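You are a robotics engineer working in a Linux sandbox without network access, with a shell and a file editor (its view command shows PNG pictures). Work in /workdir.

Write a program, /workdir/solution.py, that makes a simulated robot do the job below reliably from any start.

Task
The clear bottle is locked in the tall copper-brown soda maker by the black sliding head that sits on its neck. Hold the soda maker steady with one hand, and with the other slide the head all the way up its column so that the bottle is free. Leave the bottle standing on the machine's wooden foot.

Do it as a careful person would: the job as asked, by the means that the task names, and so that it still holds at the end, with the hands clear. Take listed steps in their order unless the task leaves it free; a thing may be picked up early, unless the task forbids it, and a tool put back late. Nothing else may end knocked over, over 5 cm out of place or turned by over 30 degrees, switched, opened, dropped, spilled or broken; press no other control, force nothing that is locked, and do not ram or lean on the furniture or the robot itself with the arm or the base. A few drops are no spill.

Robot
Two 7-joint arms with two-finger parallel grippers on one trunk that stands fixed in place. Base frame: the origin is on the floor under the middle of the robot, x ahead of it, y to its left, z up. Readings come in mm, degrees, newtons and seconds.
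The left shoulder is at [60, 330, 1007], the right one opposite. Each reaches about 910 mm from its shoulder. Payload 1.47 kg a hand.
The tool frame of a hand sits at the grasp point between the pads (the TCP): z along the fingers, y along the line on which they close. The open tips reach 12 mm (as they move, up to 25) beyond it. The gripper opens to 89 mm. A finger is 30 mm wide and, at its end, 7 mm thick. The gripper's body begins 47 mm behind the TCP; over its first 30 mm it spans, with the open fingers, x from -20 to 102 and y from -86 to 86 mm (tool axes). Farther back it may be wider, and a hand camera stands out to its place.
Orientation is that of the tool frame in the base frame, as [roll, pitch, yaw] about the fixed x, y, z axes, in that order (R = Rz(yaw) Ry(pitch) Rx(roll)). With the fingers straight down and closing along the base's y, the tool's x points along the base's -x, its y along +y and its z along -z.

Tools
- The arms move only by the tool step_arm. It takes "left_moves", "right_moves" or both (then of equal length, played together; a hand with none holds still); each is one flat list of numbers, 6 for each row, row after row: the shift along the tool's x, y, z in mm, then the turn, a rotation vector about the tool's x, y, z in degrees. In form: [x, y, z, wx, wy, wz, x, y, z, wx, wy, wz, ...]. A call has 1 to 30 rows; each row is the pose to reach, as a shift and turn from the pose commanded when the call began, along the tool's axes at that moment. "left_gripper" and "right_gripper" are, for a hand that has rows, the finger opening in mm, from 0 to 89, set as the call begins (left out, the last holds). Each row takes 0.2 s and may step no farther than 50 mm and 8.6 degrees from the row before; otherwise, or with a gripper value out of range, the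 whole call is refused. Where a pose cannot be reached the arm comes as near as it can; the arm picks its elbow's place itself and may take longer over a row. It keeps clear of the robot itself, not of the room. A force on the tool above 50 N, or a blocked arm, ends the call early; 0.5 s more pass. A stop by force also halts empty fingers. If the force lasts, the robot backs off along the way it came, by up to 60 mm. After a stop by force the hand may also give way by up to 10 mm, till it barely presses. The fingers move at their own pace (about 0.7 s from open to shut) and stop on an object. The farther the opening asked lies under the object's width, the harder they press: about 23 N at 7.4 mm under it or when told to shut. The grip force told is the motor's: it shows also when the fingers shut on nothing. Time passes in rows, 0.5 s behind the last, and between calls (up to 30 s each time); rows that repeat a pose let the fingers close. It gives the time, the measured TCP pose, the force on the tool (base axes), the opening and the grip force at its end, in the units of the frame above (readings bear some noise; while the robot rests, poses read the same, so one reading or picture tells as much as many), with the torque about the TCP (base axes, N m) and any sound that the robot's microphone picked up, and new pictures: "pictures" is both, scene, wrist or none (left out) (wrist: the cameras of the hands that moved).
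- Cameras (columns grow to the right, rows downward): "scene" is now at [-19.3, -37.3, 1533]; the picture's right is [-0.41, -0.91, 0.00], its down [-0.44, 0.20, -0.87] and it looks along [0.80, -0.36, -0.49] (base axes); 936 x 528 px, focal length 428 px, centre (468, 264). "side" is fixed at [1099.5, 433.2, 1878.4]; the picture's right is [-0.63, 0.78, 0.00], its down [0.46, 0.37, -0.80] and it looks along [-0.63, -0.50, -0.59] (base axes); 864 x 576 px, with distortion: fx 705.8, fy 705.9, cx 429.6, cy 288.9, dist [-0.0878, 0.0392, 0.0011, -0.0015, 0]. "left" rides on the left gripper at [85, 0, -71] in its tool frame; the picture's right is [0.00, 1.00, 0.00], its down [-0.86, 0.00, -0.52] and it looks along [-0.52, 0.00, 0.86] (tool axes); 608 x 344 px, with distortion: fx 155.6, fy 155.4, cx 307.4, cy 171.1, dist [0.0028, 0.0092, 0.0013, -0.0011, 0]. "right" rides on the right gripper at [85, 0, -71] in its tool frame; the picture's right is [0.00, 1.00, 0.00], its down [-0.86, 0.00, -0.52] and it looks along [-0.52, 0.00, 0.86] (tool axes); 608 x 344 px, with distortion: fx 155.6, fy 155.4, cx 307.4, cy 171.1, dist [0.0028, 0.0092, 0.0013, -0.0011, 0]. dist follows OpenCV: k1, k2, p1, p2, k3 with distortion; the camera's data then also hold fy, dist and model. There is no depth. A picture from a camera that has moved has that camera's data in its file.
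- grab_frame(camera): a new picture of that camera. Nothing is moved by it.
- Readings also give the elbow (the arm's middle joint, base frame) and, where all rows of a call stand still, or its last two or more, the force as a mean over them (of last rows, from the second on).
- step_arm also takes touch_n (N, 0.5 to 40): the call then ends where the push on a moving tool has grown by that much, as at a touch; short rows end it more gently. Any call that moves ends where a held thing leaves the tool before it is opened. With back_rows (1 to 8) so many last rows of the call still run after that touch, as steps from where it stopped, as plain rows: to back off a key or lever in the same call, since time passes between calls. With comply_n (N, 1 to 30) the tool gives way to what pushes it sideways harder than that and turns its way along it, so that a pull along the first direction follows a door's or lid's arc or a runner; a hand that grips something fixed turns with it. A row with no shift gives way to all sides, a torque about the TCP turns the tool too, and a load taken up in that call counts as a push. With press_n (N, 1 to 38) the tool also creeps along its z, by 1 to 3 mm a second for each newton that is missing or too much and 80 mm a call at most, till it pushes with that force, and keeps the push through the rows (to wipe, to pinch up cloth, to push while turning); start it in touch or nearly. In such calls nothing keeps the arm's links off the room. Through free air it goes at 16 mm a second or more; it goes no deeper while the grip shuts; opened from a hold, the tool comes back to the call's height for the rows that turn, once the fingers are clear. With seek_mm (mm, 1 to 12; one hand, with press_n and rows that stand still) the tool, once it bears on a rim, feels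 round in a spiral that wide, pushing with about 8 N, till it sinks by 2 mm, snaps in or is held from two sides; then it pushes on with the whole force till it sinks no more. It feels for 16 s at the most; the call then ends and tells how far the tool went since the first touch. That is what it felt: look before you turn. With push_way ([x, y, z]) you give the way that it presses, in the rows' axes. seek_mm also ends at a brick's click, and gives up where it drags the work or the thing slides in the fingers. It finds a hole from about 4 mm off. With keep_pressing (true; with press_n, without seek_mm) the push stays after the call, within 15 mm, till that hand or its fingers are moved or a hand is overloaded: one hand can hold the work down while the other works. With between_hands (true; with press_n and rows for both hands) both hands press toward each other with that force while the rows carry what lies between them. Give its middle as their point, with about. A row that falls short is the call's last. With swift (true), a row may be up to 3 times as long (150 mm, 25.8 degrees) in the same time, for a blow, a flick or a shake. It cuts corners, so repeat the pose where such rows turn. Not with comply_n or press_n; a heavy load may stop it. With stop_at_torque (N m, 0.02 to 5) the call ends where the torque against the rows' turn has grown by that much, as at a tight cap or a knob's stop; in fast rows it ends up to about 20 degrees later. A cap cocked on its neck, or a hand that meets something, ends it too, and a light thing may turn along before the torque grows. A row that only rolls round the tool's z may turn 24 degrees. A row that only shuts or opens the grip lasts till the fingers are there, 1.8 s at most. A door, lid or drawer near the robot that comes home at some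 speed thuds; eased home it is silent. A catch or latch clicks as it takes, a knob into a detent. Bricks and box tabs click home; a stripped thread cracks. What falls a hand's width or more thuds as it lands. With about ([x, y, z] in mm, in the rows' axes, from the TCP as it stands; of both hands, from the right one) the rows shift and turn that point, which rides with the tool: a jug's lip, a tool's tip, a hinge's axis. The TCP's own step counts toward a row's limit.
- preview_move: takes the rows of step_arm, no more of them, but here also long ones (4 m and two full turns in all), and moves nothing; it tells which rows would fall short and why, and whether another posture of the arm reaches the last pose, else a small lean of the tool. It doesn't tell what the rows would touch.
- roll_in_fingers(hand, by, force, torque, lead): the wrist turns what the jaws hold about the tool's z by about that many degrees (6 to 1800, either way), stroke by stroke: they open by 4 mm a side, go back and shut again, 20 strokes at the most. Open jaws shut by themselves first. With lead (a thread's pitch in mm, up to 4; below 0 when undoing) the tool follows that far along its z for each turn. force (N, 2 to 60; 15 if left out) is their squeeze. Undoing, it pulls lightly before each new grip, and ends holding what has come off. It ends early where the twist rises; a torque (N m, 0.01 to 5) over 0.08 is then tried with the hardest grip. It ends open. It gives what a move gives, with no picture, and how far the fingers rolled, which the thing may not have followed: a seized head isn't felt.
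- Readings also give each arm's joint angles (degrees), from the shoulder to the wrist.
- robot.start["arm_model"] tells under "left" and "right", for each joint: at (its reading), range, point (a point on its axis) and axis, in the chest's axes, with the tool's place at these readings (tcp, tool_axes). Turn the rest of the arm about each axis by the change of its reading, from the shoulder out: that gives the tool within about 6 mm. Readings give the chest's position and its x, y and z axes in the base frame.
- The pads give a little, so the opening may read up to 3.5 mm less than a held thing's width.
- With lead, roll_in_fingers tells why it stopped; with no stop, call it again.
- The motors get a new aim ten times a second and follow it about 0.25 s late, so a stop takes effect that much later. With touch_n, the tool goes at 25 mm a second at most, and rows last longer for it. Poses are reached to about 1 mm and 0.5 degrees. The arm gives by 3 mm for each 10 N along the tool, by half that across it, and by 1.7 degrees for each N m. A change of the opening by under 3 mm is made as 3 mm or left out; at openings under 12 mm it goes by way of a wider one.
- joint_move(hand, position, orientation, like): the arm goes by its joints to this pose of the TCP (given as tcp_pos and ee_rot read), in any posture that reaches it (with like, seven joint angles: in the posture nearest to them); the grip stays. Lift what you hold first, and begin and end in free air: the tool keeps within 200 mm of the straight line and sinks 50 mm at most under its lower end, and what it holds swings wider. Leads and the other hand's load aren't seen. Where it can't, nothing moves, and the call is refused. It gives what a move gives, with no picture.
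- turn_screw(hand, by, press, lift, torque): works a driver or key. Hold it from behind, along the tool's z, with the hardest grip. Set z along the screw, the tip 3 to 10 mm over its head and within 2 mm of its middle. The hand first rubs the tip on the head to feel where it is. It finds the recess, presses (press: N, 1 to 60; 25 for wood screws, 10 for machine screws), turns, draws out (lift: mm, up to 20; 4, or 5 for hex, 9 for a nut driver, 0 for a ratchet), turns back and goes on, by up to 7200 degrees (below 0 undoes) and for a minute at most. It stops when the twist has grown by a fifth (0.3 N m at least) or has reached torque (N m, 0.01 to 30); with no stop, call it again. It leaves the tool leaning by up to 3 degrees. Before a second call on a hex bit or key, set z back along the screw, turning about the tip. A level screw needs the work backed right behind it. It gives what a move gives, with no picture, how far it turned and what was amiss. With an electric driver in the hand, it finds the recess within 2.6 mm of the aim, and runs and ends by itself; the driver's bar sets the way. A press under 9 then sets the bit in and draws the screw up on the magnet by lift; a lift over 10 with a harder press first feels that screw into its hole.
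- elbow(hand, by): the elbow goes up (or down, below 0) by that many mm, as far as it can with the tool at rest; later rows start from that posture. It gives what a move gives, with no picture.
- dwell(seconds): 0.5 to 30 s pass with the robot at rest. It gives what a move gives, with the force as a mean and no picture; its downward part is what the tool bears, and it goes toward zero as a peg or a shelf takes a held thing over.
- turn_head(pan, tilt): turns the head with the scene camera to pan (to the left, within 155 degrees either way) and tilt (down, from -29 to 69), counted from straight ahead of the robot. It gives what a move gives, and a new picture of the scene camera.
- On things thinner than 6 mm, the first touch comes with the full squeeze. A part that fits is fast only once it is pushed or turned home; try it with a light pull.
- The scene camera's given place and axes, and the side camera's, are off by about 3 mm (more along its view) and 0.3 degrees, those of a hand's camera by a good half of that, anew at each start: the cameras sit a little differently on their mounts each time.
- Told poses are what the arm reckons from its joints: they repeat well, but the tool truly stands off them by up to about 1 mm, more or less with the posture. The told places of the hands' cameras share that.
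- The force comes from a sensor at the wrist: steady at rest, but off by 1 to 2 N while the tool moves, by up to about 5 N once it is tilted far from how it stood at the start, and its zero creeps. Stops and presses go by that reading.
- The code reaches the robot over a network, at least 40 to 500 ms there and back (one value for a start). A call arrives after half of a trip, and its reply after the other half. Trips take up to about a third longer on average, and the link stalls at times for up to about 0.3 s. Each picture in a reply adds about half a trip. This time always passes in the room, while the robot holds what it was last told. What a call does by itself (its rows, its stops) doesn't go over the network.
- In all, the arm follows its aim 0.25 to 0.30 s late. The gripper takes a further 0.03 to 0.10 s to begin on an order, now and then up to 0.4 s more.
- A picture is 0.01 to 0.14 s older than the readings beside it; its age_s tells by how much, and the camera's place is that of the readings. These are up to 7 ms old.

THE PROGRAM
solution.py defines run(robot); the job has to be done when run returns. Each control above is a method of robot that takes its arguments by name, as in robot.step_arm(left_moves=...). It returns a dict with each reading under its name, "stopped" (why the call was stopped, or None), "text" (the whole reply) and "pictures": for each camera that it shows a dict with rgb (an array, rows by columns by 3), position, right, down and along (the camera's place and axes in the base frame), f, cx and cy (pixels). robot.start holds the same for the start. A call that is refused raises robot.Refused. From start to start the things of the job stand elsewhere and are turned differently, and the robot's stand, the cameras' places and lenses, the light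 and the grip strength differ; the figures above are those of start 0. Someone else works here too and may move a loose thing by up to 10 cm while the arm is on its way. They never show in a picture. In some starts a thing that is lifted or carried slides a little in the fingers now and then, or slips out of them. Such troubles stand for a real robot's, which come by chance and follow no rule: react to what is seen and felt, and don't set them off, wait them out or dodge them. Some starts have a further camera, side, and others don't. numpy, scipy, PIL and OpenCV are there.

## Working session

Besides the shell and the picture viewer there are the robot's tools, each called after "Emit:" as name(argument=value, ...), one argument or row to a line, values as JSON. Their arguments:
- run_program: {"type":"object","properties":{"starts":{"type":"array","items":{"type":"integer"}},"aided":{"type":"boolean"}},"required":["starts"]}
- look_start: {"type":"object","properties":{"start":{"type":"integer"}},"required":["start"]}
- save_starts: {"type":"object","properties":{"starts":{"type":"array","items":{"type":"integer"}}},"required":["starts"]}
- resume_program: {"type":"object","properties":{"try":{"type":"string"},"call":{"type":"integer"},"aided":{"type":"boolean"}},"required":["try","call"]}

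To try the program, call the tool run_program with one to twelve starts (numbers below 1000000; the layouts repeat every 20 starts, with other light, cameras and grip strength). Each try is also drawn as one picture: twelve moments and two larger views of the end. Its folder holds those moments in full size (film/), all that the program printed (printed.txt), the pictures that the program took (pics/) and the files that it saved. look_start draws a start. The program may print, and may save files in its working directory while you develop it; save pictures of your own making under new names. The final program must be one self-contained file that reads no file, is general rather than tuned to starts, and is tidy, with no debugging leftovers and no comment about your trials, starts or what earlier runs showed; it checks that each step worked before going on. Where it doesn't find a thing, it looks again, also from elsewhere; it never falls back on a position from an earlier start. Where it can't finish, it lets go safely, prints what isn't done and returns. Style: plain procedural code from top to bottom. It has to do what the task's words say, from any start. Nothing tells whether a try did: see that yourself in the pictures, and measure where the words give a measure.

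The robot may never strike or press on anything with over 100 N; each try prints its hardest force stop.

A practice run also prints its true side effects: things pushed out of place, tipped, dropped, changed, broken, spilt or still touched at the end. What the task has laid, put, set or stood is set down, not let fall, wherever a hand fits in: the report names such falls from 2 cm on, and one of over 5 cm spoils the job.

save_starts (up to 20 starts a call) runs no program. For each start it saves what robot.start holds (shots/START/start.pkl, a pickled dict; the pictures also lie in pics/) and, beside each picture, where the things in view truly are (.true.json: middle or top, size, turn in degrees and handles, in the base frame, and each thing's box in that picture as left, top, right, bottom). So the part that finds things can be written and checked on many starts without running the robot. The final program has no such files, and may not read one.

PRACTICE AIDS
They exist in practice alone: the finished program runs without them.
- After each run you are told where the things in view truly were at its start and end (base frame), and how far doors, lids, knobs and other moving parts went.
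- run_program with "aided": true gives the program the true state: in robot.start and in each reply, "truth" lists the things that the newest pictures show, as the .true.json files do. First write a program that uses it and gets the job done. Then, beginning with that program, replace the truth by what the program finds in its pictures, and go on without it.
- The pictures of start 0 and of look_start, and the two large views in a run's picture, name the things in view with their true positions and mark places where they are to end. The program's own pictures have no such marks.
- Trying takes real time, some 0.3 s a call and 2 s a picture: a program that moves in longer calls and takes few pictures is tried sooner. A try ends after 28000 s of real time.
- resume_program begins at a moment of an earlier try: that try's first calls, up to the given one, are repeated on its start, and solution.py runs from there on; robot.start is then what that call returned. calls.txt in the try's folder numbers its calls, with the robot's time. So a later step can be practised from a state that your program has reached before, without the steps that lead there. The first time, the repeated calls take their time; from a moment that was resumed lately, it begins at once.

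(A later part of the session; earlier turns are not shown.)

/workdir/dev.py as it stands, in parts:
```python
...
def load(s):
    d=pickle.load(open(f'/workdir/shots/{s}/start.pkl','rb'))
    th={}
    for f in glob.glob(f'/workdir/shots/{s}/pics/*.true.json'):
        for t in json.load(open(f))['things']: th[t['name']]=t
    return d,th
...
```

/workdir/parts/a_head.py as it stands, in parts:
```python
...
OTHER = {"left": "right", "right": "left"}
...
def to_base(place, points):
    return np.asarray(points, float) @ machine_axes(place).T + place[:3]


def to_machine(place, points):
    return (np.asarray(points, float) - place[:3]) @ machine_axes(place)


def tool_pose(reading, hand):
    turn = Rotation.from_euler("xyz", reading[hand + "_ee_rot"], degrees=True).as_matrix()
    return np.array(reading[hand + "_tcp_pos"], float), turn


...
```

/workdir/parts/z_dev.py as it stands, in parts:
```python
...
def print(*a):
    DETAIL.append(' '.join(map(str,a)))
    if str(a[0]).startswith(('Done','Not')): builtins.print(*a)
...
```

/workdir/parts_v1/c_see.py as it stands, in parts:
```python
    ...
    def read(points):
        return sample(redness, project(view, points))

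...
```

Emit:
run_program(
  starts=[1,2,3,4,5,6,8],
  aided=true,
)

```text
start 1: the program ran to its end; ended at 99 s after 45 calls; force stops 0; side effects: none; picture: runs/017_start1/film.png
truly, at the start (base frame, mm): soda maker middle [739.0, -113.0, 1144.0], turned -99.0 degrees; soda maker head middle [705.0, -108.0, 1158.0], slid to 152.0 (shut 0.0, open 155.0); soda bottle middle [694.0, -106.0, 1028.0], turned -9.0 degrees; gas button middle [714.0, -109.0, 1189.0], slid to -0.0 (shut 0.0, open 6.0)
truly, at the end (base frame, mm): soda maker middle [734.0, -115.0, 1144.0], turned -99.0 degrees; soda maker head middle [701.0, -109.0, 1310.0], slid to 0.1 (shut 0.0, open 155.0); soda bottle middle [691.0, -107.0, 1028.0], turned -9.0 degrees; gas button middle [710.0, -111.0, 1341.0], slid to -0.0 (shut 0.0, open 6.0); toaster lever middle [831.0, -410.0, 1036.0], slid to -0.0 (shut 0.0, open 76.0); toaster middle [862.0, -410.0, 1005.0], turned -90.0 degrees; toaster browning dial middle [722.0, -440.0, 948.0], turned to 100.0 degrees (shut 0.0, open 250.0); dishwasher stop cock middle [1074.0, -210.0, 1090.0], turned to 0.0 degrees (shut 0.0, open 90.0); toaster plug middle [1138.0, -350.0, 1060.0], turned -90.0 degrees; toaster cord middle [1083.0, -362.0, 940.0]; baby bottle middle [630.0, -630.0, 992.0], turned -90.0 degrees; sponge middle [620.0, 130.0, 926.0]
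truly, parts that move: soda maker head slides from 0 (shut) to 155 (open) mm: 152 at the start, -0 to 152 on the way, 0.1 at the end; gas button slides from 0 (shut) to 6 (open) mm: -0 at the start, -0 to -0 on the way, -0 at the end; toaster lever slides from 0 (shut) to 76 (open) mm: -0 at the start, -0 to -0 on the way, -0 at the end; toaster browning dial turns from 0 (shut) to 250 (open) degrees: 100 at the start, 100 to 100 on the way, 100 at the end; dishwasher stop cock turns from 0 (shut) to 90 (open) degrees: 0 at the start, 0 to 0 on the way, 0 at the end; dishwasher program dial turns from 0 (shut) to 240 (open) degrees: 0 at the start, 0 to 0 on the way, 0 at the end; dishwasher power button slides from 0 (shut) to 2 (open) mm: -0 at the start, -0 to -0 on the way, -0 at the end; dishwasher start button slides from 0 (shut) to 2 (open) mm: -0 at the start, -0 to -0 on the way, -0 at the end
Done: the head is all the way up and the bottle stands free on the foot.

start 2: the program ran to its end; ended at 125 s after 44 calls; force stops 0; side effects: none; picture: runs/017_start2/film.png
truly, at the start (base frame, mm): soda maker middle [617.0, -37.0, 1144.0], turned -113.0 degrees; soda maker head middle [586.0, -24.0, 1158.0], slid to 152.0 (shut 0.0, open 155.0); soda bottle middle [575.0, -20.0, 1028.0], turned -22.0 degrees; gas button middle [594.0, -27.0, 1189.0], slid to -0.0 (shut 0.0, open 6.0)
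truly, at the end (base frame, mm): soda maker middle [617.0, -38.0, 1144.0], turned -115.0 degrees; soda maker head middle [586.0, -23.0, 1310.0], slid to 0.1 (shut 0.0, open 155.0); soda bottle middle [576.0, -18.0, 1028.0], turned -26.0 degrees; gas button middle [594.0, -27.0, 1341.0], slid to -0.0 (shut 0.0, open 6.0); toaster lever middle [831.0, -410.0, 1036.0], slid to -0.0 (shut 0.0, open 76.0); toaster browning dial middle [722.0, -440.0, 948.0], turned to 100.0 degrees (shut 0.0, open 250.0); toaster middle [862.0, -410.0, 1005.0], turned -90.0 degrees; sponge middle [620.0, 130.0, 926.0]; dishwasher program dial middle [523.0, -60.0, 777.0], turned to 0.0 degrees (shut 0.0, open 240.0); dishwasher power button middle [532.0, 0.0, 771.0], slid to -0.0 (shut 0.0, open 2.0); dishwasher stop cock middle [1074.0, -210.0, 1090.0], turned to 0.0 degrees (shut 0.0, open 90.0)
truly, parts that move: soda maker head slides from 0 (shut) to 155 (open) mm: 152 at the start, -0 to 152 on the way, 0.1 at the end; gas button slides from 0 (shut) to 6 (open) mm: -0 at the start, -0 to -0 on the way, -0 at the end; toaster browning dial turns from 0 (shut) to 250 (open) degrees: 100 at the start, 100 to 100 on the way, 100 at the end; toaster lever slides from 0 (shut) to 76 (open) mm: -0 at the start, -0 to -0 on the way, -0 at the end; toaster cancel button slides from 0 (shut) to 2 (open) mm: -0 at the start, -0 to -0 on the way, -0 at the end; dishwasher program dial turns from 0 (shut) to 240 (open) degrees: 0 at the start, 0 to 0 on the way, 0 at the end; dishwasher stop cock turns from 0 (shut) to 90 (open) degrees: 0 at the start, 0 to 0 on the way, 0 at the end; dishwasher power button slides from 0 (shut) to 2 (open) mm: -0 at the start, -0 to -0 on the way, -0 at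 the end
Done: the head is all the way up and the bottle stands free on the foot.

start 3: the program ran to its end; ended at 95 s after 41 calls; force stops 0; side effects: none; picture: runs/017_start3/film.png
truly, at the start (base frame, mm): soda maker middle [782.0, -13.0, 1144.0], turned -105.0 degrees; soda maker head middle [749.0, -4.0, 1158.0], slid to 152.0 (shut 0.0, open 155.0); soda bottle middle [738.0, -1.0, 1028.0], turned -15.0 degrees
truly, at the end (base frame, mm): soda maker middle [778.0, -10.0, 1144.0], turned -109.0 degrees; soda maker head middle [747.0, 1.0, 1310.0], slid to 0.1 (shut 0.0, open 155.0); soda bottle middle [736.0, 5.0, 1028.0], turned -19.0 degrees; gas button middle [755.0, -2.0, 1341.0], slid to -0.0 (shut 0.0, open 6.0); toaster lever middle [831.0, -410.0, 1036.0], slid to -0.0 (shut 0.0, open 76.0); toaster middle [862.0, -410.0, 1005.0], turned -90.0 degrees; dishwasher stop cock middle [1074.0, -210.0, 1090.0], turned to 0.0 degrees (shut 0.0, open 90.0); toaster browning dial middle [722.0, -440.0, 948.0], turned to 100.0 degrees (shut 0.0, open 250.0); sponge middle [620.0, 130.0, 926.0]; toaster plug middle [1138.0, -350.0, 1060.0], turned -90.0 degrees; dishwasher program dial middle [523.0, -60.0, 777.0], turned to 0.0 degrees (shut 0.0, open 240.0); toaster cord middle [1083.0, -362.0, 940.0]
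truly, parts that move: soda maker head slides from 0 (shut) to 155 (open) mm: 152 at the start, -0 to 152 on the way, 0.1 at the end; toaster browning dial turns from 0 (shut) to 250 (open) degrees: 100 at the start, 100 to 100 on the way, 100 at the end; gas button slides from 0 (shut) to 6 (open) mm: -0 at the start, -0 to -0 on the way, -0 at the end; dishwasher start button slides from 0 (shut) to 2 (open) mm: -0 at the start, -0 to -0 on the way, -0 at the end; dishwasher program dial turns from 0 (shut) to 240 (open) degrees: 0 at the start, 0 to 0 on the way, 0 at the end; toaster lever slides from 0 (shut) to 76 (open) mm: -0 at the start, -0 to -0 on the way, -0 at the end; dishwasher power button slides from 0 (shut) to 2 (open) mm: -0 at the start, -0 to -0 on the way, -0 at the end; dishwasher stop cock turns from 0 (shut) to 90 (open) degrees: 0 at the start, 0 to 0 on the way, 0 at the end
Done: the head is all the way up and the bottle stands free on the foot.

start 4: the program ran to its end; ended at 109 s after 42 calls; force stops 0; side effects: none; picture: runs/017_start4/film.png
truly, at the start (base frame, mm): soda maker middle [664.0, -79.0, 1144.0], turned -168.0 degrees; soda maker head middle [657.0, -46.0, 1158.0], slid to 152.0 (shut 0.0, open 155.0); soda bottle middle [654.0, -35.0, 1028.0], turned -78.0 degrees; gas button middle [659.0, -55.0, 1189.0], slid to -0.0 (shut 0.0, open 6.0)
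truly, at the end (base frame, mm): soda maker middle [658.0, -78.0, 1144.0], turned -166.0 degrees; soda maker head middle [650.0, -45.0, 1310.0], slid to 0.1 (shut 0.0, open 155.0); soda bottle middle [648.0, -34.0, 1028.0], turned -77.0 degrees; gas button middle [652.0, -54.0, 1341.0], slid to -0.0 (shut 0.0, open 6.0); toaster cancel button middle [725.0, -380.0, 948.0], slid to -0.0 (shut 0.0, open 2.0); sponge middle [620.0, 130.0, 926.0]; dishwasher program dial middle [523.0, -60.0, 777.0], turned to 0.0 degrees (shut 0.0, open 240.0); toaster browning dial middle [722.0, -440.0, 948.0], turned to 100.0 degrees (shut 0.0, open 250.0); dishwasher power button middle [532.0, 0.0, 771.0], slid to -0.0 (shut 0.0, open 2.0); toaster lever middle [831.0, -410.0, 1036.0], slid to -0.0 (shut 0.0, open 76.0); toaster middle [862.0, -410.0, 1005.0], turned -90.0 degrees
truly, parts that move: soda maker head slides from 0 (shut) to 155 (open) mm: 152 at the start, -0 to 152 on the way, 0.1 at the end; gas button slides from 0 (shut) to 6 (open) mm: -0 at the start, -0 to -0 on the way, -0 at the end; toaster cancel button slides from 0 (shut) to 2 (open) mm: -0 at the start, -0 to -0 on the way, -0 at the end; dishwasher program dial turns from 0 (shut) to 240 (open) degrees: 0 at the start, 0 to 0 on the way, 0 at the end; toaster browning dial turns from 0 (shut) to 250 (open) degrees: 100 at the start, 100 to 100 on the way, 100 at the end; toaster lever slides from 0 (shut) to 76 (open) mm: -0 at the start, -0 to -0 on the way, -0 at the end; dishwasher power button slides from 0 (shut) to 2 (open) mm: -0 at the start, -0 to -0 on the way, -0 at the end; dishwasher start button slides from 0 (shut) to 2 (open) mm: -0 at the start, -0 to -0 on the way, -0 at the end
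Done: the head is all the way up and the bottle stands free on the foot.

start 5: the program ran to its end; ended at 101 s after 41 calls; force stops 0; side effects: none; picture: runs/017_start5/film.png
truly, at the start (base frame, mm): soda maker middle [630.0, -68.0, 1144.0], turned -19.0 degrees; soda maker head middle [619.0, -100.0, 1158.0], slid to 152.0 (shut 0.0, open 155.0); soda bottle middle [615.0, -111.0, 1028.0], turned 70.0 degrees; gas button middle [622.0, -92.0, 1189.0], slid to -0.0 (shut 0.0, open 6.0)
truly, at the end (base frame, mm): soda maker middle [634.0, -70.0, 1144.0], turned -15.0 degrees; soda maker head middle [626.0, -103.0, 1310.0], slid to 0.1 (shut 0.0, open 155.0); soda bottle middle [623.0, -114.0, 1028.0], turned 75.0 degrees; gas button middle [628.0, -95.0, 1341.0], slid to -0.0 (shut 0.0, open 6.0); sponge middle [620.0, 130.0, 926.0]; dishwasher power button middle [532.0, 0.0, 771.0], slid to -0.0 (shut 0.0, open 2.0); toaster lever middle [831.0, -410.0, 1036.0], slid to -0.0 (shut 0.0, open 76.0); dishwasher program dial middle [523.0, -60.0, 777.0], turned to 0.0 degrees (shut 0.0, open 240.0); toaster cancel button middle [725.0, -380.0, 948.0], slid to -0.0 (shut 0.0, open 2.0); toaster browning dial middle [722.0, -440.0, 948.0], turned to 100.0 degrees (shut 0.0, open 250.0); toaster middle [862.0, -410.0, 1005.0], turned -90.0 degrees
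truly, parts that move: soda maker head slides from 0 (shut) to 155 (open) mm: 152 at the start, -0 to 152 on the way, 0.1 at the end; gas button slides from 0 (shut) to 6 (open) mm: -0 at the start, -0 to -0 on the way, -0 at the end; dishwasher power button slides from 0 (shut) to 2 (open) mm: -0 at the start, -0 to -0 on the way, -0 at the end; dishwasher program dial turns from 0 (shut) to 240 (open) degrees: 0 at the start, 0 to 0 on the way, 0 at the end; toaster cancel button slides from 0 (shut) to 2 (open) mm: -0 at the start, -0 to -0 on the way, -0 at the end; dishwasher start button slides from 0 (shut) to 2 (open) mm: -0 at the start, -0 to -0 on the way, -0 at the end; toaster browning dial turns from 0 (shut) to 250 (open) degrees: 100 at the start, 100 to 100 on the way, 100 at the end; toaster lever slides from 0 (shut) to 76 (open) mm: -0 at the start, -0 to -0 on the way, -0 at the end
Done: the head is all the way up and the bottle stands free on the foot.

start 6: the program ran to its end; ended at 110 s after 45 calls; force stops 0; side effects: none; picture: runs/017_start6/film.png
truly, at the start (base frame, mm): soda maker middle [728.0, -75.0, 1144.0], turned -119.0 degrees; soda maker head middle [698.0, -59.0, 1158.0], slid to 152.0 (shut 0.0, open 155.0); soda bottle middle [688.0, -54.0, 1028.0], turned -28.0 degrees
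truly, at the end (base frame, mm): soda maker middle [716.0, -82.0, 1144.0], turned -112.0 degrees; soda maker head middle [685.0, -70.0, 1310.0], slid to 0.1 (shut 0.0, open 155.0); soda bottle middle [675.0, -65.0, 1028.0], turned -22.0 degrees; gas button middle [693.0, -73.0, 1341.0], slid to -0.0 (shut 0.0, open 6.0); toaster lever middle [831.0, -410.0, 1036.0], slid to -0.0 (shut 0.0, open 76.0); toaster middle [862.0, -410.0, 1005.0], turned -90.0 degrees; toaster browning dial middle [722.0, -440.0, 948.0], turned to 100.0 degrees (shut 0.0, open 250.0); dishwasher stop cock middle [1074.0, -210.0, 1090.0], turned to 0.0 degrees (shut 0.0, open 90.0); sponge middle [620.0, 130.0, 926.0]; dishwasher start button middle [532.0, -340.0, 771.0], slid to -0.0 (shut 0.0, open 2.0); dishwasher program dial middle [523.0, -60.0, 777.0], turned to 0.0 degrees (shut 0.0, open 240.0); toaster cord middle [1083.0, -362.0, 940.0]; toaster plug middle [1138.0, -350.0, 1060.0], turned -90.0 degrees; baby bottle middle [630.0, -630.0, 992.0], turned -90.0 degrees
truly, parts that move: soda maker head slides from 0 (shut) to 155 (open) mm: 152 at the start, -0 to 152 on the way, 0.1 at the end; gas button slides from 0 (shut) to 6 (open) mm: -0 at the start, -0 to -0 on the way, -0 at the end; toaster lever slides from 0 (shut) to 76 (open) mm: -0 at the start, -0 to -0 on the way, -0 at the end; toaster browning dial turns from 0 (shut) to 250 (open) degrees: 100 at the start, 100 to 100 on the way, 100 at the end; dishwasher stop cock turns from 0 (shut) to 90 (open) degrees: 0 at the start, 0 to 0 on the way, 0 at the end; dishwasher start button slides from 0 (shut) to 2 (open) mm: -0 at the start, -0 to -0 on the way, -0 at the end; dishwasher program dial turns from 0 (shut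) to 240 (open) degrees: 0 at the start, 0 to 0 on the way, 0 at the end; dishwasher power button slides from 0 (shut) to 2 (open) mm: -0 at the start, -0 to -0 on the way, -0 at the end
Done: the head is all the way up and the bottle stands free on the foot.

start 8: the program ran to its end; ended at 95 s after 41 calls; force stops 0; side effects: none; picture: runs/017_start8/film.png
truly, at the start (base frame, mm): soda maker middle [618.0, -23.0, 1144.0], turned -87.0 degrees; soda maker head middle [584.0, -25.0, 1158.0], slid to 152.0 (shut 0.0, open 155.0); soda bottle middle [573.0, -25.0, 1028.0], turned 3.0 degrees; gas button middle [593.0, -24.0, 1189.0], slid to -0.0 (shut 0.0, open 6.0); sponge middle [620.0, 180.0, 926.0]
truly, at the end (base frame, mm): soda maker middle [616.0, -30.0, 1144.0], turned -83.0 degrees; soda maker head middle [583.0, -34.0, 1310.0], slid to 0.1 (shut 0.0, open 155.0); soda bottle middle [571.0, -35.0, 1028.0], turned 7.0 degrees; gas button middle [591.0, -33.0, 1341.0], slid to -0.0 (shut 0.0, open 6.0); toaster lever middle [831.0, -360.0, 1036.0], slid to -0.0 (shut 0.0, open 76.0); toaster browning dial middle [722.0, -390.0, 948.0], turned to 100.0 degrees (shut 0.0, open 250.0); toaster middle [862.0, -360.0, 1005.0], turned -90.0 degrees; sponge middle [620.0, 180.0, 926.0]; dishwasher program dial middle [523.0, -10.0, 777.0], turned to 0.0 degrees (shut 0.0, open 240.0); dishwasher start button middle [532.0, -290.0, 771.0], slid to -0.0 (shut 0.0, open 2.0); dishwasher stop cock middle [1074.0, -160.0, 1090.0], turned to 0.0 degrees (shut 0.0, open 90.0)
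truly, parts that move: soda maker head slides from 0 (shut) to 155 (open) mm: 152 at the start, -0 to 152 on the way, 0.1 at the end; gas button slides from 0 (shut) to 6 (open) mm: -0 at the start, -0 to -0 on the way, -0 at the end; toaster browning dial turns from 0 (shut) to 250 (open) degrees: 100 at the start, 100 to 100 on the way, 100 at the end; toaster lever slides from 0 (shut) to 76 (open) mm: -0 at the start, -0 to -0 on the way, -0 at the end; toaster cancel button slides from 0 (shut) to 2 (open) mm: -0 at the start, -0 to -0 on the way, -0 at the end; dishwasher stop cock turns from 0 (shut) to 90 (open) degrees: 0 at the start, 0 to 0 on the way, 0 at the end; dishwasher program dial turns from 0 (shut) to 240 (open) degrees: 0 at the start, 0 to 0 on the way, 0 at the end; dishwasher power button slides from 0 (shut) to 2 (open) mm: -0 at the start, -0 to -0 on the way, -0 at the end
Done: the head is all the way up and the bottle stands free on the foot.
```

```bash
cd /workdir && python summ2.py runs/017_* | cut -c1-260; grep "  t" runs/017_start6/detail.txt | sed -n 4,40p | cut -c1-190
```

```text
017_start1 calls 45 Fmax 20 tilt 1 shift 6 turn 1 searches 1 [] []
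   min agree 0.50 right cost 3.2 slant 75 None 140.0 True dev 5  | close [-0.1 -0.8 -0.8 1.7 0. ] | left cost 2.1 slant -12 -1 110.0 True dev 2 str 31 | close [-1.6 -1.7 0. 0.2 0. ] | slide rise 152.0 stop True pull 20.4 |
   rise 153.0 [ 1.4 -1.3 0. -0.2 1.1] 0.43/281 0.47/238 bottle [0.29/37, 0.39/29] | rise 152.8 [ 0.2 -2.2 0. 0.1 0.9] 0.44/279 0.48/245 0.58/57 bottle [0.29/37, 0.38/29, 0.11/13] |
017_start2 calls 44 Fmax 21 tilt 0 shift 3 turn 3 searches 1 [] []
   min agree 0.48 right cost 2.4 slant 100 None 140.0 True dev 4  | close [-1.2 0.2 -0.1 0.1 0. ] | left cost 1.7 slant 0 -1 110.0 True dev 6 str 37 | close [-1.2 -1.6 -1.3 0.8 0. ] | slide rise 152.0 stop True pull 20.3 |
   rise 151.0 [ 0.7 -1.1 -1.3 0.8 -0.9] 0.51/301 0.47/262 bottle [0.43/33, 0.37/29] | rise 150.9 [ 0.3 -1.3 -1.3 -0.1 -1. ] 0.53/304 0.49/267 0.55/73 bottle [0.43/33, 0.41/29, 0.31/25] |
017_start3 calls 41 Fmax 20 tilt 0 shift 6 turn 4 searches 1 [] []
   min agree 0.51 right cost 5.1 slant 70 None 140.0 True dev 5  | close [ 0.4 0.6 -0.3 0.3 0. ] | left cost 3.2 slant -24 -1 110.0 True dev 3 str 30 | close [-3.7 0.3 -0.5 -1. 0. ] | slide rise 151.5 stop True pull 19.8 |
   rise 152.2 [-6. -0.7 -0.5 -0.7 0.3] 0.51/300 0.36/229 bottle [0.37/37, 0.22/30] | rise 152.7 [-0.6 -0. -0.5 -0.4 0.8] 0.51/310 0.37/230 0.57/56 bottle [0.36/37, 0.27/29, 0.09/12] |
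017_start4 calls 42 Fmax 23 tilt 0 shift 6 turn 2 searches 1 [] []
   min agree 0.45 right cost 1.2 slant 90 None 140.0 True dev 2  | close [-1.2 1.5 1.9 -1.2 0. ] | left cost 0.8 slant 0 1 110.0 True dev 2 str 31 | close [ 5.7 -1.7 2.5 -0.1 0. ] | slide rise 152.0 stop True pull 22.0 |
   rise 151.0 [ 4.5 -0.3 2.5 0.3 -0.9] 0.47/304 0.52/258 bottle [0.36/36, 0.38/29] | rise 151.2 [ 4.4 -0.5 2.5 -0.6 -0.7] 0.49/320 0.54/263 0.19/69 bottle [0.36/36, 0.37/29, 0.07/21] |
017_start5 calls 41 Fmax 21 tilt 0 shift 6 turn 4 searches 1 [] []
   min agree 0.50 left cost 1.1 slant -125 None 140.0 True dev 1  | close [-2.2 0. -2.5 0.8 0. ] | right cost 1.2 slant 12 -1 110.0 True dev 2 str 41 | close [-2.5 -1.7 -1.2 -0.2 0. ] | slide rise 152.0 stop True pull 21.3 |
   rise 150.9 [-3.5 -2.1 -1.2 -0.4 -1. ] 0.54/311 0.50/259 bottle [0.23/35, 0.38/29] | rise 150.8 [-2.7 -1.6 -1.2 -0.5 -1.1] 0.56/325 0.57/70 0.49/264 bottle [0.22/35, 0.27/22, 0.37/29] |
017_start6 calls 45 Fmax 23 tilt 1 shift 14 turn 7 searches 1 [] []
   min agree 0.46 right cost 2.4 slant 90 None 140.0 True dev 3  | close [ 2. 0.4 -2.3 -0.1 0. ] | left cost 1.8 slant -12 -1 110.0 True dev 3 str 31 | close [ 1.7 -0.8 -3.2 0.9 0. ] | slide rise 152.0 stop True pull 22.8 |
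   rise 153.3 [ 3.9 -3.4 -3.2 0.7 1.4] 0.47/301 0.36/229 bottle [0.34/36, 0.26/29] | rise 153.2 [ 2. -3.3 -3.2 0.5 1.3] 0.48/307 0.38/227 0.57/63 bottle [0.34/36, 0.24/29, 0.16/18] |
017_start8 calls 41 Fmax 19 tilt 0 shift 7 turn 4 searches 1 [] []
   min agree 0.42 right cost 2.6 slant 82 None 140.0 True dev 4  | close [ 0. -2.1 -2.6 -0.6 0. ] | left cost 2.3 slant -12 1 110.0 True dev 2 str 32 | close [-2.4 0.4 1.8 0.2 0. ] | slide rise 152.0 stop True pull 19.3 |
   rise 151.1 [ 5.7 -2.7 1.8 -0.7 -0.8] 0.45/124 0.44/256 bottle [0.00/0, 0.31/28] | rise 152.0 [ 0.7 -0.9 1.8 0.3 0.1] 0.33/127 0.50/264 0.59/58 bottle [0.00/0, 0.39/29, 0.19/14] |
  t32 r[775.8, -109.3, 1117.0] F[0, -1, 1] M[-0.2, 0.2, 0.1] w89 [728, -75, 1144] 0 152.0  
  t34 r[776.5, -109.7, 1116.7] F[4, -1, 1] M[-0.1, -0.1, -0.1] w68 [728, -75, 1144] 0 152.0  
  t42 l[358.4, 156.4, 1270.3] F[0, 0, 0] M[0.0, 0.0, 0.0] w28 [726, -76, 1144] 0 152.0  
  t44 l[458.2, 65.8, 1179.6] F[0, 0, 0] M[0.0, 0.0, 0.0] w28 [726, -77, 1144] 0 152.0  
  t50 l[558.0, 52.3, 1166.2] F[0, 0, 0] M[0.0, 0.0, 0.0] w28 [725, -78, 1144] 0 152.0  
  t54 l[607.8, -6.0, 1165.8] F[0, 0, 0] M[-0.0, -0.0, 0.0] w28 [725, -79, 1144] 0 152.0  
  t58 l[633.2, -31.0, 1165.1] F[0, 0, 0] M[0.0, 0.0, 0.0] w28 [724, -80, 1144] 0 152.0  
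  t60 l[633.2, -30.9, 1166.7] F[1, -1, 3] M[-0.0, -0.0, 0.3] w10 [724, -80, 1144] 0 152.0  
  t62 r[775.8, -108.6, 1116.5] F[7, -1, 11] M[0.2, 0.8, 0.2] w68 [724, -80, 1144] 0 152.0  
  t64 l[632.1, -31.0, 1167.1] F[-2, 0, -14] M[0.1, 0.2, 0.5] w10 r[775.1, -108.2, 1115.8] F[5, 0, 13] M[0.4, 0.4, -0.6] w68 [723, -80, 1144] 0 152.0  
  t65 l[632.7, -31.0, 1170.5] F[-1, -3, -21] M[0.1, 0.4, -0.2] w10 r[775.2, -107.9, 1115.7] F[4, -1, 14] M[0.3, 1.0, -0.0] w68 [723, -80, 1145] 1 150.9  
  t67 l[632.5, -30.8, 1180.6] F[-2, -2, -20] M[0.2, 0.3, -0.1] w10 r[775.1, -107.5, 1114.7] F[7, 0, 19] M[0.3, 0.9, 0.0] w68 [723, -80, 1145] 1 140.6  
  t69 l[632.3, -30.4, 1199.4] F[-1, -2, -20] M[0.2, 0.4, -0.4] w10 r[774.8, -107.3, 1114.3] F[5, -1, 18] M[0.3, 1.0, 0.1] w68 [722, -80, 1145] 1 121.8  
  t71 l[632.0, -30.2, 1218.1] F[-2, -2, -20] M[0.2, 0.2, 0.2] w10 r[774.1, -106.9, 1113.7] F[7, 0, 20] M[0.4, 0.8, -0.1] w69 [722, -79, 1145] 1 103.1  
  t72 l[632.1, -29.5, 1236.7] F[-2, -2, -20] M[0.2, 0.2, 0.0] w10 r[773.9, -106.6, 1113.2] F[6, 0, 20] M[0.3, 0.9, 0.1] w69 [722, -79, 1145] 0 84.3  
  t74 l[631.9, -29.8, 1254.4] F[-1, -2, -20] M[0.2, 0.3, 0.4] w10 r[773.9, -106.6, 1112.9] F[7, 1, 18] M[0.4, 0.6, -0.5] w69 [721, -79, 1145] 1 66.6  
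  t76 l[632.0, -30.2, 1271.9] F[-2, -1, -20] M[0.2, 0.3, 0.0] w10 r[773.6, -106.3, 1111.7] F[8, 1, 20] M[0.3, 0.7, -0.1] w69 [721, -79, 1145] 1 49.2  
  t78 l[631.2, -30.3, 1289.2] F[-1, -2, -20] M[0.3, 0.3, 0.0] w10 r[773.1, -106.1, 1111.3] F[4, -1, 20] M[0.3, 1.0, 0.0] w69 [720, -79, 1145] 1 31.8  
  t80 l[631.2, -30.0, 1305.9] F[0, -2, -20] M[0.2, 0.4, -0.3] w10 r[772.7, -106.1, 1110.8] F[3, -1, 19] M[0.3, 1.0, 0.1] w69 [720, -79, 1145] 1 14.9  
  t82 l[631.5, -30.3, 1315.2] F[-1, -2, -20] M[0.3, 0.2, 0.3] w10 r[773.0, -105.6, 1109.9] F[6, 1, 18] M[0.4, 0.7, -0.3] w69 [720, -79, 1145] 1 6.0  
  t84 l[631.3, -30.1, 1317.6] F[-1, -2, -20] M[0.2, 0.4, -0.3] w10 r[773.0, -105.3, 1109.2] F[4, -1, 20] M[0.3, 1.0, 0.0] w69 [720, -79, 1145] 1 3.4  
  t85 l[631.0, -30.1, 1319.9] F[-1, -3, -20] M[0.2, 0.4, 0.4] w10 r[773.0, -105.1, 1108.6] F[6, 2, 18] M[0.5, 0.6, -0.6] w69 [720, -79, 1145] 1 0.9  
  t87 l[631.3, -30.5, 1321.3] F[-2, -2, -21] M[0.2, 0.4, -0.2] w10 r[772.7, -105.4, 1107.6] F[7, 1, 21] M[0.4, 1.0, 0.0] w69 [720, -79, 1145] 1 -0.0  
  t89 l[631.3, -30.9, 1321.7] F[0, -2, -23] M[0.2, 0.4, -0.3] w10 r[772.2, -105.0, 1106.6] F[5, 0, 20] M[0.4, 0.9, 0.0] w69 [719, -79, 1145] 1 -0.0  
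  t90 l[629.7, -29.9, 1321.0] F[-3, -1, -14] M[0.3, 0.3, -0.4] w10 [718, -79, 1145] 1 -0.0  
  t92 l[628.3, -29.0, 1320.1] F[-5, -1, -9] M[0.2, 0.2, -0.2] w10 [717, -78, 1145] 0 -0.0  
  t94 l[627.2, -28.9, 1319.2] F[-6, 1, -5] M[0.3, 0.0, -0.2] w10 [717, -78, 1144] 0 -0.0  
  t96 r[771.2, -103.5, 1103.4] F[-1, 2, 3] M[0.2, 0.3, -0.2] w69 [717, -79, 1145] 0 -0.0  
  t98 l[627.5, -29.2, 1320.6] F[0, 0, 0] M[0.0, 0.0, 0.0] w60 [716, -79, 1144] 0 0.0  
  t101 l[542.0, 35.3, 1312.3] F[0, -1, 0] M[0.0, 0.0, 0.0] w60 [716, -80, 1144] 0 0.0  
  t106 r[772.5, -107.6, 1100.0] F[1, 0, 1] M[-0.2, 0.2, 0.2] w89 [716, -82, 1144] 0 0.1  
  t109 r[709.7, -217.2, 1126.4] F[0, -1, 1] M[-0.2, 0.1, 0.1] w89 [716, -82, 1144] 0 0.1  
```

```bash
cd /workdir && cat > creep.py <<'E'
import pickle,sys,glob
exec(open('parts/a_head.py').read()+open('parts/b_arm.py').read())
np.set_printoptions(linewidth=220,suppress=True,precision=1)
for run in sys.argv[1:]:
    start,LOG=pickle.load(open(run+'/log.pkl','rb'))
    sh=[(i,h) for i,(n,k,r) in enumerate(LOG) for h in OTHER if k.get(h+'_gripper')==0][:2]
    op=[i for i,(n,k,r) in enumerate(LOG) for h in OTHER if k.get(h+'_gripper')==60]
    M=[];m=None
    for n,k,r in LOG:
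        m=([t for t in r.get('truth',[]) if t['name']=='soda maker'] or [m])[0];M.append(m)
    (i,H),(j,L)=sh;P=lambda i:np.array([*M[i]['centre'][:2],910,np.radians(M[i]['yaw']-90),0]);p0=P(i-2)
    tare=np.array(LOG[i-2][2][H+'_contact_force']);R=tool_pose(LOG[i][2],H)[1]
    col=(to_base(p0,(-60,0,208))-tool_pose(LOG[i-1][2],H)[0])@R
    d=lambda i:'%s %+d'%(to_machine(p0,P(i)[:3])[:2].round(),M[i]['yaw']-M[sh[0][0]-2]['yaw'])
    print(run[5:],H[0],'col in tool',col,'w',LOG[i][2][H+'_gripper_width'],'F',(LOG[i][2][H+'_contact_force']-tare)@R,'->',(LOG[j-1][2][H+'_contact_force']-tare)@R,'| shut',d(i),'pinch',d(j),'top',d(op[0]-1),'end',d(-1))
E
python creep.py runs/016_* runs/017_*
```

```text
016_start12 l col in tool [1.4 0.7 1.4] w 67.5 F [-0.5  2.4 -0.4] -> [-0.7  0.6 -0.4] | shut [0. 0.] +0 pinch [-1. -1.] +0 top [3. 0.] +1 end [ 3. -1.] +0
016_start27 r col in tool [ 0.1 -2.1  4.7] w 66.5 F [ 0.2 -2.8  0.3] -> [ 0.9 -0.9 -2.5] | shut [-1. -1.] +0 pinch [-2. -1.] -2 top [ 3. -1.] -2 end [2. 3.] -2
016_start57 r col in tool [ 1.6 -1.3  9.2] w 67.3 F [-0.1 -2.9 -0.3] -> [ 2.3 -0.7  0.2] | shut [-1.  0.] +0 pinch [-1. -1.] -3 top [ 3. -1.] -4 end [ 3. -1.] -4
016_start7 l col in tool [-0.5  2.1  6.3] w 66.8 F [ 0.3  1.1 -0.2] -> [ 0.8  0.4 -0.3] | shut [0. 0.] +1 pinch [-0.  2.] +3 top [6. 1.] +4 end [4. 1.] +4
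017_start1 r col in tool [1.1 0.2 4.8] w 66.1 F [ 0.3 -0.5  0.9] -> [ 0.1 -0.2 -3.2] | shut [0. 0.] +0 pinch [1. 1.] +0 top [5. 2.] -1 end [5. 3.] +0
017_start2 r col in tool [ 0.7 -1.3  6.4] w 66.8 F [-0.1 -3.6 -1.6] -> [0.5 0.8 0.7] | shut [ 0. -1.] +0 pinch [-1. -2.] -2 top [ 2. -0.] -3 end [-0.  1.] -2
017_start3 r col in tool [0.6 0.7 9.5] w 67.6 F [-0.1 -1.7 -2.9] -> [0.5 0.2 0.7] | shut [0. 0.] +0 pinch [ 2. -3.] -3 top [ 5. -2.] -4 end [ 5. -2.] -4
017_start4 r col in tool [-1.2 -1.2  8.8] w 67.6 F [0.  0.5 0.2] -> [-0.3 -0.8 -1.5] | shut [0. 0.] +0 pinch [0. 2.] +1 top [3. 3.] +1 end [2. 6.] +2
017_start5 l col in tool [2.9 1.3 7.8] w 67.1 F [-0.4  1.1 -1.8] -> [0.  1.4 1. ] | shut [-0.  1.] -1 pinch [-1.  5.] +4 top [1. 6.] +4 end [1. 4.] +4
017_start6 r col in tool [2.4 1.5 6.5] w 67.6 F [0.2 3.7 1.4] -> [-0.4  0.8 -1.2] | shut [0. 0.] +1 pinch [1. 6.] +5 top [8. 9.] +5 end [ 7. 12.] +7
017_start8 r col in tool [ 2.8 -0.2  4.2] w 66.8 F [ 0.   0.5 -0.5] -> [ 0.2 -0.2 -1. ] | shut [0. 0.] +0 pinch [0. 4.] +3 top [3. 4.] +3 end [2. 7.] +4
```

Emit:
run_program(
  starts=[70,73,75,76,78,79,69],
  aided=true,
)

```text
start 70: the program ran to its end; ended at 117 s after 45 calls; force stops 0; side effects: none; picture: runs/018_start70/film.png
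truly, at the start (base frame, mm): soda maker middle [753.0, -84.0, 1144.0], turned -129.0 degrees; soda maker head middle [727.0, -63.0, 1158.0], slid to 152.0 (shut 0.0, open 155.0); soda bottle middle [718.0, -56.0, 1028.0], turned -39.0 degrees; sponge middle [620.0, 180.0, 926.0]
truly, at the end (base frame, mm): soda maker middle [741.0, -92.0, 1144.0], turned -122.0 degrees; soda maker head middle [712.0, -74.0, 1310.0], slid to 0.1 (shut 0.0, open 155.0); soda bottle middle [703.0, -68.0, 1028.0], turned -33.0 degrees; gas button middle [720.0, -79.0, 1341.0], slid to -0.0 (shut 0.0, open 6.0); toaster cancel button middle [725.0, -330.0, 948.0], slid to -0.0 (shut 0.0, open 2.0); toaster middle [862.0, -360.0, 1005.0], turned -90.0 degrees; toaster browning dial middle [722.0, -390.0, 948.0], turned to 100.0 degrees (shut 0.0, open 250.0); dishwasher stop cock middle [1074.0, -160.0, 1090.0], turned to 0.0 degrees (shut 0.0, open 90.0); baby bottle middle [630.0, -580.0, 992.0], turned -90.0 degrees; dishwasher start button middle [532.0, -290.0, 771.0], slid to -0.0 (shut 0.0, open 2.0); sponge middle [620.0, 180.0, 926.0]; toaster cord middle [1083.0, -312.0, 940.0]; toaster plug middle [1138.0, -300.0, 1060.0], turned -90.0 degrees; dishwasher program dial middle [523.0, -10.0, 777.0], turned to 0.0 degrees (shut 0.0, open 240.0)
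truly, parts that move: soda maker head slides from 0 (shut) to 155 (open) mm: 152 at the start, -0 to 152 on the way, 0.1 at the end; gas button slides from 0 (shut) to 6 (open) mm: -0 at the start, -0 to -0 on the way, -0 at the end; toaster browning dial turns from 0 (shut) to 250 (open) degrees: 100 at the start, 100 to 100 on the way, 100 at the end; toaster lever slides from 0 (shut) to 76 (open) mm: -0 at the start, -0 to -0 on the way, -0 at the end; dishwasher start button slides from 0 (shut) to 2 (open) mm: -0 at the start, -0 to -0 on the way, -0 at the end; dishwasher program dial turns from 0 (shut) to 240 (open) degrees: 0 at the start, 0 to 0 on the way, 0 at the end; toaster cancel button slides from 0 (shut) to 2 (open) mm: -0 at the start, -0 to -0 on the way, -0 at the end; dishwasher stop cock turns from 0 (shut) to 90 (open) degrees: 0 at the start, 0 to 0 on the way, 0 at the end
Done: the head is all the way up and the bottle stands free on the foot.

start 73: the program ran to its end; ended at 116 s after 44 calls; force stops 0; side effects: none; picture: runs/018_start73/film.png
truly, at the start (base frame, mm): soda maker middle [724.0, -63.0, 1144.0], turned -128.0 degrees; soda maker head middle [698.0, -43.0, 1158.0], slid to 152.0 (shut 0.0, open 155.0); soda bottle middle [689.0, -36.0, 1028.0], turned -38.0 degrees
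truly, at the end (base frame, mm): soda maker middle [723.0, -62.0, 1144.0], turned -131.0 degrees; soda maker head middle [697.0, -40.0, 1310.0], slid to 0.1 (shut 0.0, open 155.0); soda bottle middle [690.0, -33.0, 1028.0], turned -41.0 degrees; gas button middle [704.0, -46.0, 1341.0], slid to -0.0 (shut 0.0, open 6.0); toaster cancel button middle [725.0, -380.0, 948.0], slid to -0.0 (shut 0.0, open 2.0); toaster lever middle [831.0, -410.0, 1036.0], slid to -0.0 (shut 0.0, open 76.0); toaster middle [862.0, -410.0, 1005.0], turned -90.0 degrees; toaster browning dial middle [722.0, -440.0, 948.0], turned to 100.0 degrees (shut 0.0, open 250.0); dishwasher stop cock middle [1074.0, -210.0, 1090.0], turned to 0.0 degrees (shut 0.0, open 90.0); sponge middle [620.0, 130.0, 926.0]; dishwasher start button middle [532.0, -340.0, 771.0], slid to -0.0 (shut 0.0, open 2.0); dishwasher program dial middle [523.0, -60.0, 777.0], turned to 0.0 degrees (shut 0.0, open 240.0); baby bottle middle [630.0, -630.0, 992.0], turned -90.0 degrees; toaster cord middle [1083.0, -362.0, 940.0]
truly, parts that move: soda maker head slides from 0 (shut) to 155 (open) mm: 152 at the start, -0 to 152 on the way, 0.1 at the end; toaster lever slides from 0 (shut) to 76 (open) mm: -0 at the start, -0 to -0 on the way, -0 at the end; gas button slides from 0 (shut) to 6 (open) mm: -0 at the start, -0 to -0 on the way, -0 at the end; toaster browning dial turns from 0 (shut) to 250 (open) degrees: 100 at the start, 100 to 100 on the way, 100 at the end; toaster cancel button slides from 0 (shut) to 2 (open) mm: -0 at the start, -0 to -0 on the way, -0 at the end; dishwasher stop cock turns from 0 (shut) to 90 (open) degrees: 0 at the start, 0 to 0 on the way, 0 at the end; dishwasher start button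 slides from 0 (shut) to 2 (open) mm: -0 at the start, -0 to -0 on the way, -0 at the end; dishwasher program dial turns from 0 (shut) to 240 (open) degrees: 0 at the start, 0 to 0 on the way, 0 at the end
Done: the head is all the way up and the bottle stands free on the foot.

start 75: the program ran to its end; ended at 117 s after 46 calls; force stops 0; side effects: none; picture: runs/018_start75/film.png
truly, at the start (base frame, mm): soda maker middle [771.0, -122.0, 1144.0], turned -141.0 degrees; soda maker head middle [750.0, -96.0, 1158.0], slid to 152.0 (shut 0.0, open 155.0); soda bottle middle [743.0, -87.0, 1028.0], turned -51.0 degrees
truly, at the end (base frame, mm): soda maker middle [769.0, -118.0, 1144.0], turned -144.0 degrees; soda maker head middle [749.0, -91.0, 1310.0], slid to 0.1 (shut 0.0, open 155.0); soda bottle middle [743.0, -82.0, 1028.0], turned -54.0 degrees; gas button middle [754.0, -98.0, 1341.0], slid to -0.0 (shut 0.0, open 6.0); toaster middle [862.0, -460.0, 1005.0], turned -90.0 degrees; toaster browning dial middle [722.0, -490.0, 948.0], turned to 100.0 degrees (shut 0.0, open 250.0); dishwasher stop cock middle [1074.0, -260.0, 1090.0], turned to 0.0 degrees (shut 0.0, open 90.0); sponge middle [620.0, 80.0, 926.0]; dishwasher program dial middle [523.0, -110.0, 777.0], turned to 0.0 degrees (shut 0.0, open 240.0); toaster cord middle [1083.0, -412.0, 940.0]; toaster plug middle [1138.0, -400.0, 1060.0], turned -90.0 degrees
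truly, parts that move: soda maker head slides from 0 (shut) to 155 (open) mm: 152 at the start, -0 to 152 on the way, 0.1 at the end; toaster browning dial turns from 0 (shut) to 250 (open) degrees: 100 at the start, 100 to 100 on the way, 100 at the end; toaster lever slides from 0 (shut) to 76 (open) mm: -0 at the start, -0 to -0 on the way, -0 at the end; gas button slides from 0 (shut) to 6 (open) mm: -0 at the start, -0 to -0 on the way, -0 at the end; dishwasher stop cock turns from 0 (shut) to 90 (open) degrees: 0 at the start, 0 to 0 on the way, 0 at the end; dishwasher program dial turns from 0 (shut) to 240 (open) degrees: 0 at the start, 0 to 0 on the way, 0 at the end
Done: the head is all the way up and the bottle stands free on the foot.

start 76: the program ran to its end; ended at 119 s after 43 calls; force stops 0; side effects: none; picture: runs/018_start76/film.png
truly, at the start (base frame, mm): soda maker middle [707.0, -119.0, 1144.0], turned -137.0 degrees; soda maker head middle [683.0, -94.0, 1158.0], slid to 152.0 (shut 0.0, open 155.0); soda bottle middle [676.0, -86.0, 1028.0], turned -47.0 degrees; gas button middle [689.0, -100.0, 1189.0], slid to -0.0 (shut 0.0, open 6.0); sponge middle [620.0, 180.0, 926.0]
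truly, at the end (base frame, mm): soda maker middle [705.0, -120.0, 1144.0], turned -140.0 degrees; soda maker head middle [684.0, -94.0, 1310.0], slid to 0.2 (shut 0.0, open 155.0); soda bottle middle [677.0, -86.0, 1028.0], turned -50.0 degrees; gas button middle [689.0, -101.0, 1341.0], slid to -0.0 (shut 0.0, open 6.0); toaster cancel button middle [725.0, -330.0, 948.0], slid to -0.0 (shut 0.0, open 2.0); toaster lever middle [831.0, -360.0, 1036.0], slid to -0.0 (shut 0.0, open 76.0); toaster browning dial middle [722.0, -390.0, 948.0], turned to 100.0 degrees (shut 0.0, open 250.0); toaster middle [862.0, -360.0, 1005.0], turned -90.0 degrees; baby bottle middle [630.0, -580.0, 992.0], turned -90.0 degrees; sponge middle [620.0, 180.0, 926.0]; dishwasher stop cock middle [1074.0, -160.0, 1090.0], turned to 0.0 degrees (shut 0.0, open 90.0); empty baby bottle middle [630.0, -670.0, 992.0], turned -90.0 degrees; bottle warmer middle [794.0, -640.0, 957.0], turned -90.0 degrees
truly, parts that move: soda maker head slides from 0 (shut) to 155 (open) mm: 152 at the start, -0 to 152 on the way, 0.2 at the end; gas button slides from 0 (shut) to 6 (open) mm: -0 at the start, -0 to -0 on the way, -0 at the end; toaster lever slides from 0 (shut) to 76 (open) mm: -0 at the start, -0 to -0 on the way, -0 at the end; toaster browning dial turns from 0 (shut) to 250 (open) degrees: 100 at the start, 100 to 100 on the way, 100 at the end; dishwasher stop cock turns from 0 (shut) to 90 (open) degrees: 0 at the start, 0 to 0 on the way, 0 at the end; bottle warmer switch turns from -10 (shut) to 10 (open) degrees: -10 at the start, -10 to -10 on the way, -10 at the end; dishwasher program dial turns from 0 (shut) to 240 (open) degrees: 0 at the start, 0 to 0 on the way, 0 at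 the end; toaster cancel button slides from 0 (shut) to 2 (open) mm: -0 at the start, -0 to -0 on the way, -0 at the end
Done: the head is all the way up and the bottle stands free on the foot.

start 78: the program ran to its end; ended at 105 s after 46 calls; force stops 0; side effects: none; picture: runs/018_start78/film.png
truly, at the start (base frame, mm): soda maker middle [700.0, -92.0, 1144.0], turned -129.0 degrees; soda maker head middle [674.0, -71.0, 1158.0], slid to 152.0 (shut 0.0, open 155.0); soda bottle middle [666.0, -64.0, 1028.0], turned -39.0 degrees; gas button middle [681.0, -76.0, 1189.0], slid to -0.0 (shut 0.0, open 6.0)
truly, at the end (base frame, mm): soda maker middle [699.0, -91.0, 1144.0], turned -132.0 degrees; soda maker head middle [674.0, -69.0, 1310.0], slid to 0.1 (shut 0.0, open 155.0); soda bottle middle [666.0, -62.0, 1028.0], turned -42.0 degrees; gas button middle [680.0, -75.0, 1341.0], slid to -0.0 (shut 0.0, open 6.0); toaster cancel button middle [725.0, -380.0, 948.0], slid to -0.0 (shut 0.0, open 2.0); toaster lever middle [831.0, -410.0, 1036.0], slid to -0.0 (shut 0.0, open 76.0); toaster browning dial middle [722.0, -440.0, 948.0], turned to 100.0 degrees (shut 0.0, open 250.0); toaster middle [862.0, -410.0, 1005.0], turned -90.0 degrees; sponge middle [620.0, 130.0, 926.0]; dishwasher stop cock middle [1074.0, -210.0, 1090.0], turned to 0.0 degrees (shut 0.0, open 90.0); dishwasher start button middle [532.0, -340.0, 771.0], slid to -0.0 (shut 0.0, open 2.0); baby bottle middle [630.0, -630.0, 992.0], turned -90.0 degrees; dishwasher program dial middle [523.0, -60.0, 777.0], turned to 0.0 degrees (shut 0.0, open 240.0)
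truly, parts that move: soda maker head slides from 0 (shut) to 155 (open) mm: 152 at the start, -0 to 152 on the way, 0.1 at the end; gas button slides from 0 (shut) to 6 (open) mm: -0 at the start, -0 to -0 on the way, -0 at the end; toaster lever slides from 0 (shut) to 76 (open) mm: -0 at the start, -0 to -0 on the way, -0 at the end; toaster browning dial turns from 0 (shut) to 250 (open) degrees: 100 at the start, 100 to 100 on the way, 100 at the end; dishwasher stop cock turns from 0 (shut) to 90 (open) degrees: 0 at the start, 0 to 0 on the way, 0 at the end; dishwasher start button slides from 0 (shut) to 2 (open) mm: -0 at the start, -0 to -0 on the way, -0 at the end; dishwasher program dial turns from 0 (shut) to 240 (open) degrees: 0 at the start, 0 to 0 on the way, 0 at the end; dishwasher power button slides from 0 (shut) to 2 (open) mm: -0 at the start, -0 to -0 on the way, -0 at the end
Done: the head is all the way up and the bottle stands free on the foot.

start 79: the program ran to its end; ended at 113 s after 45 calls; force stops 0; side effects: none; picture: runs/018_start79/film.png
truly, at the start (base frame, mm): soda maker middle [707.0, -89.0, 1144.0], turned -104.0 degrees; soda maker head middle [675.0, -81.0, 1158.0], slid to 152.0 (shut 0.0, open 155.0); soda bottle middle [664.0, -79.0, 1028.0], turned -14.0 degrees; gas button middle [683.0, -83.0, 1189.0], slid to -0.0 (shut 0.0, open 6.0); sponge middle [620.0, 180.0, 926.0]
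truly, at the end (base frame, mm): soda maker middle [702.0, -97.0, 1144.0], turned -99.0 degrees; soda maker head middle [669.0, -92.0, 1310.0], slid to 0.1 (shut 0.0, open 155.0); soda bottle middle [659.0, -90.0, 1028.0], turned -9.0 degrees; gas button middle [677.0, -93.0, 1341.0], slid to -0.0 (shut 0.0, open 6.0); toaster lever middle [831.0, -360.0, 1036.0], slid to -0.0 (shut 0.0, open 76.0); toaster cancel button middle [725.0, -330.0, 948.0], slid to -0.0 (shut 0.0, open 2.0); toaster middle [862.0, -360.0, 1005.0], turned -90.0 degrees; toaster browning dial middle [722.0, -390.0, 948.0], turned to 100.0 degrees (shut 0.0, open 250.0); dishwasher stop cock middle [1074.0, -160.0, 1090.0], turned to 0.0 degrees (shut 0.0, open 90.0); baby bottle middle [630.0, -580.0, 992.0], turned -90.0 degrees; toaster cord middle [1083.0, -312.0, 940.0]; toaster plug middle [1138.0, -300.0, 1060.0], turned -90.0 degrees
truly, parts that move: soda maker head slides from 0 (shut) to 155 (open) mm: 152 at the start, -0 to 152 on the way, 0.1 at the end; gas button slides from 0 (shut) to 6 (open) mm: -0 at the start, -0 to -0 on the way, -0 at the end; toaster lever slides from 0 (shut) to 76 (open) mm: -0 at the start, -0 to -0 on the way, -0 at the end; toaster browning dial turns from 0 (shut) to 250 (open) degrees: 100 at the start, 100 to 100 on the way, 100 at the end; dishwasher stop cock turns from 0 (shut) to 90 (open) degrees: 0 at the start, 0 to 0 on the way, 0 at the end; dishwasher program dial turns from 0 (shut) to 240 (open) degrees: 0 at the start, 0 to 0 on the way, 0 at the end; toaster cancel button slides from 0 (shut) to 2 (open) mm: -0 at the start, -0 to -0 on the way, -0 at the end
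Done: the head is all the way up and the bottle stands free on the foot.

start 69: the program ran to its end; ended at 108 s after 48 calls; force stops 0; side effects: none; picture: runs/018_start69/film.png
truly, at the start (base frame, mm): soda maker middle [739.0, -194.0, 1144.0], turned -89.0 degrees; soda maker head middle [705.0, -194.0, 1158.0], slid to 152.0 (shut 0.0, open 155.0); soda bottle middle [694.0, -194.0, 1028.0], turned 1.0 degrees; gas button middle [714.0, -194.0, 1189.0], slid to -0.0 (shut 0.0, open 6.0); sponge middle [620.0, 80.0, 926.0]
truly, at the end (base frame, mm): soda maker middle [734.0, -192.0, 1144.0], turned -96.0 degrees; soda maker head middle [701.0, -189.0, 1310.0], slid to 0.1 (shut 0.0, open 155.0); soda bottle middle [690.0, -187.0, 1028.0], turned -6.0 degrees; gas button middle [709.0, -190.0, 1341.0], slid to -0.0 (shut 0.0, open 6.0); toaster lever middle [831.0, -460.0, 1036.0], slid to -0.0 (shut 0.0, open 76.0); toaster middle [862.0, -460.0, 1005.0], turned -90.0 degrees; toaster browning dial middle [722.0, -490.0, 948.0], turned to 100.0 degrees (shut 0.0, open 250.0); dishwasher stop cock middle [1074.0, -260.0, 1090.0], turned to 0.0 degrees (shut 0.0, open 90.0); toaster plug middle [1138.0, -400.0, 1060.0], turned -90.0 degrees; toaster cord middle [1083.0, -412.0, 940.0]; baby bottle middle [630.0, -680.0, 992.0], turned -90.0 degrees; dishwasher start button middle [532.0, -390.0, 771.0], slid to -0.0 (shut 0.0, open 2.0)
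truly, parts that move: soda maker head slides from 0 (shut) to 155 (open) mm: 152 at the start, -0 to 152 on the way, 0.1 at the end; gas button slides from 0 (shut) to 6 (open) mm: -0 at the start, -0 to -0 on the way, -0 at the end; toaster browning dial turns from 0 (shut) to 250 (open) degrees: 100 at the start, 100 to 100 on the way, 100 at the end; toaster lever slides from 0 (shut) to 76 (open) mm: -0 at the start, -0 to -0 on the way, -0 at the end; dishwasher stop cock turns from 0 (shut) to 90 (open) degrees: 0 at the start, 0 to 0 on the way, 0 at the end; dishwasher start button slides from 0 (shut) to 2 (open) mm: -0 at the start, -0 to -0 on the way, -0 at the end; dishwasher program dial turns from 0 (shut) to 240 (open) degrees: 0 at the start, 0 to 0 on the way, 0 at the end; dishwasher power button slides from 0 (shut) to 2 (open) mm: -0 at the start, -0 to -0 on the way, -0 at the end
Done: the head is all the way up and the bottle stands free on the foot.
```

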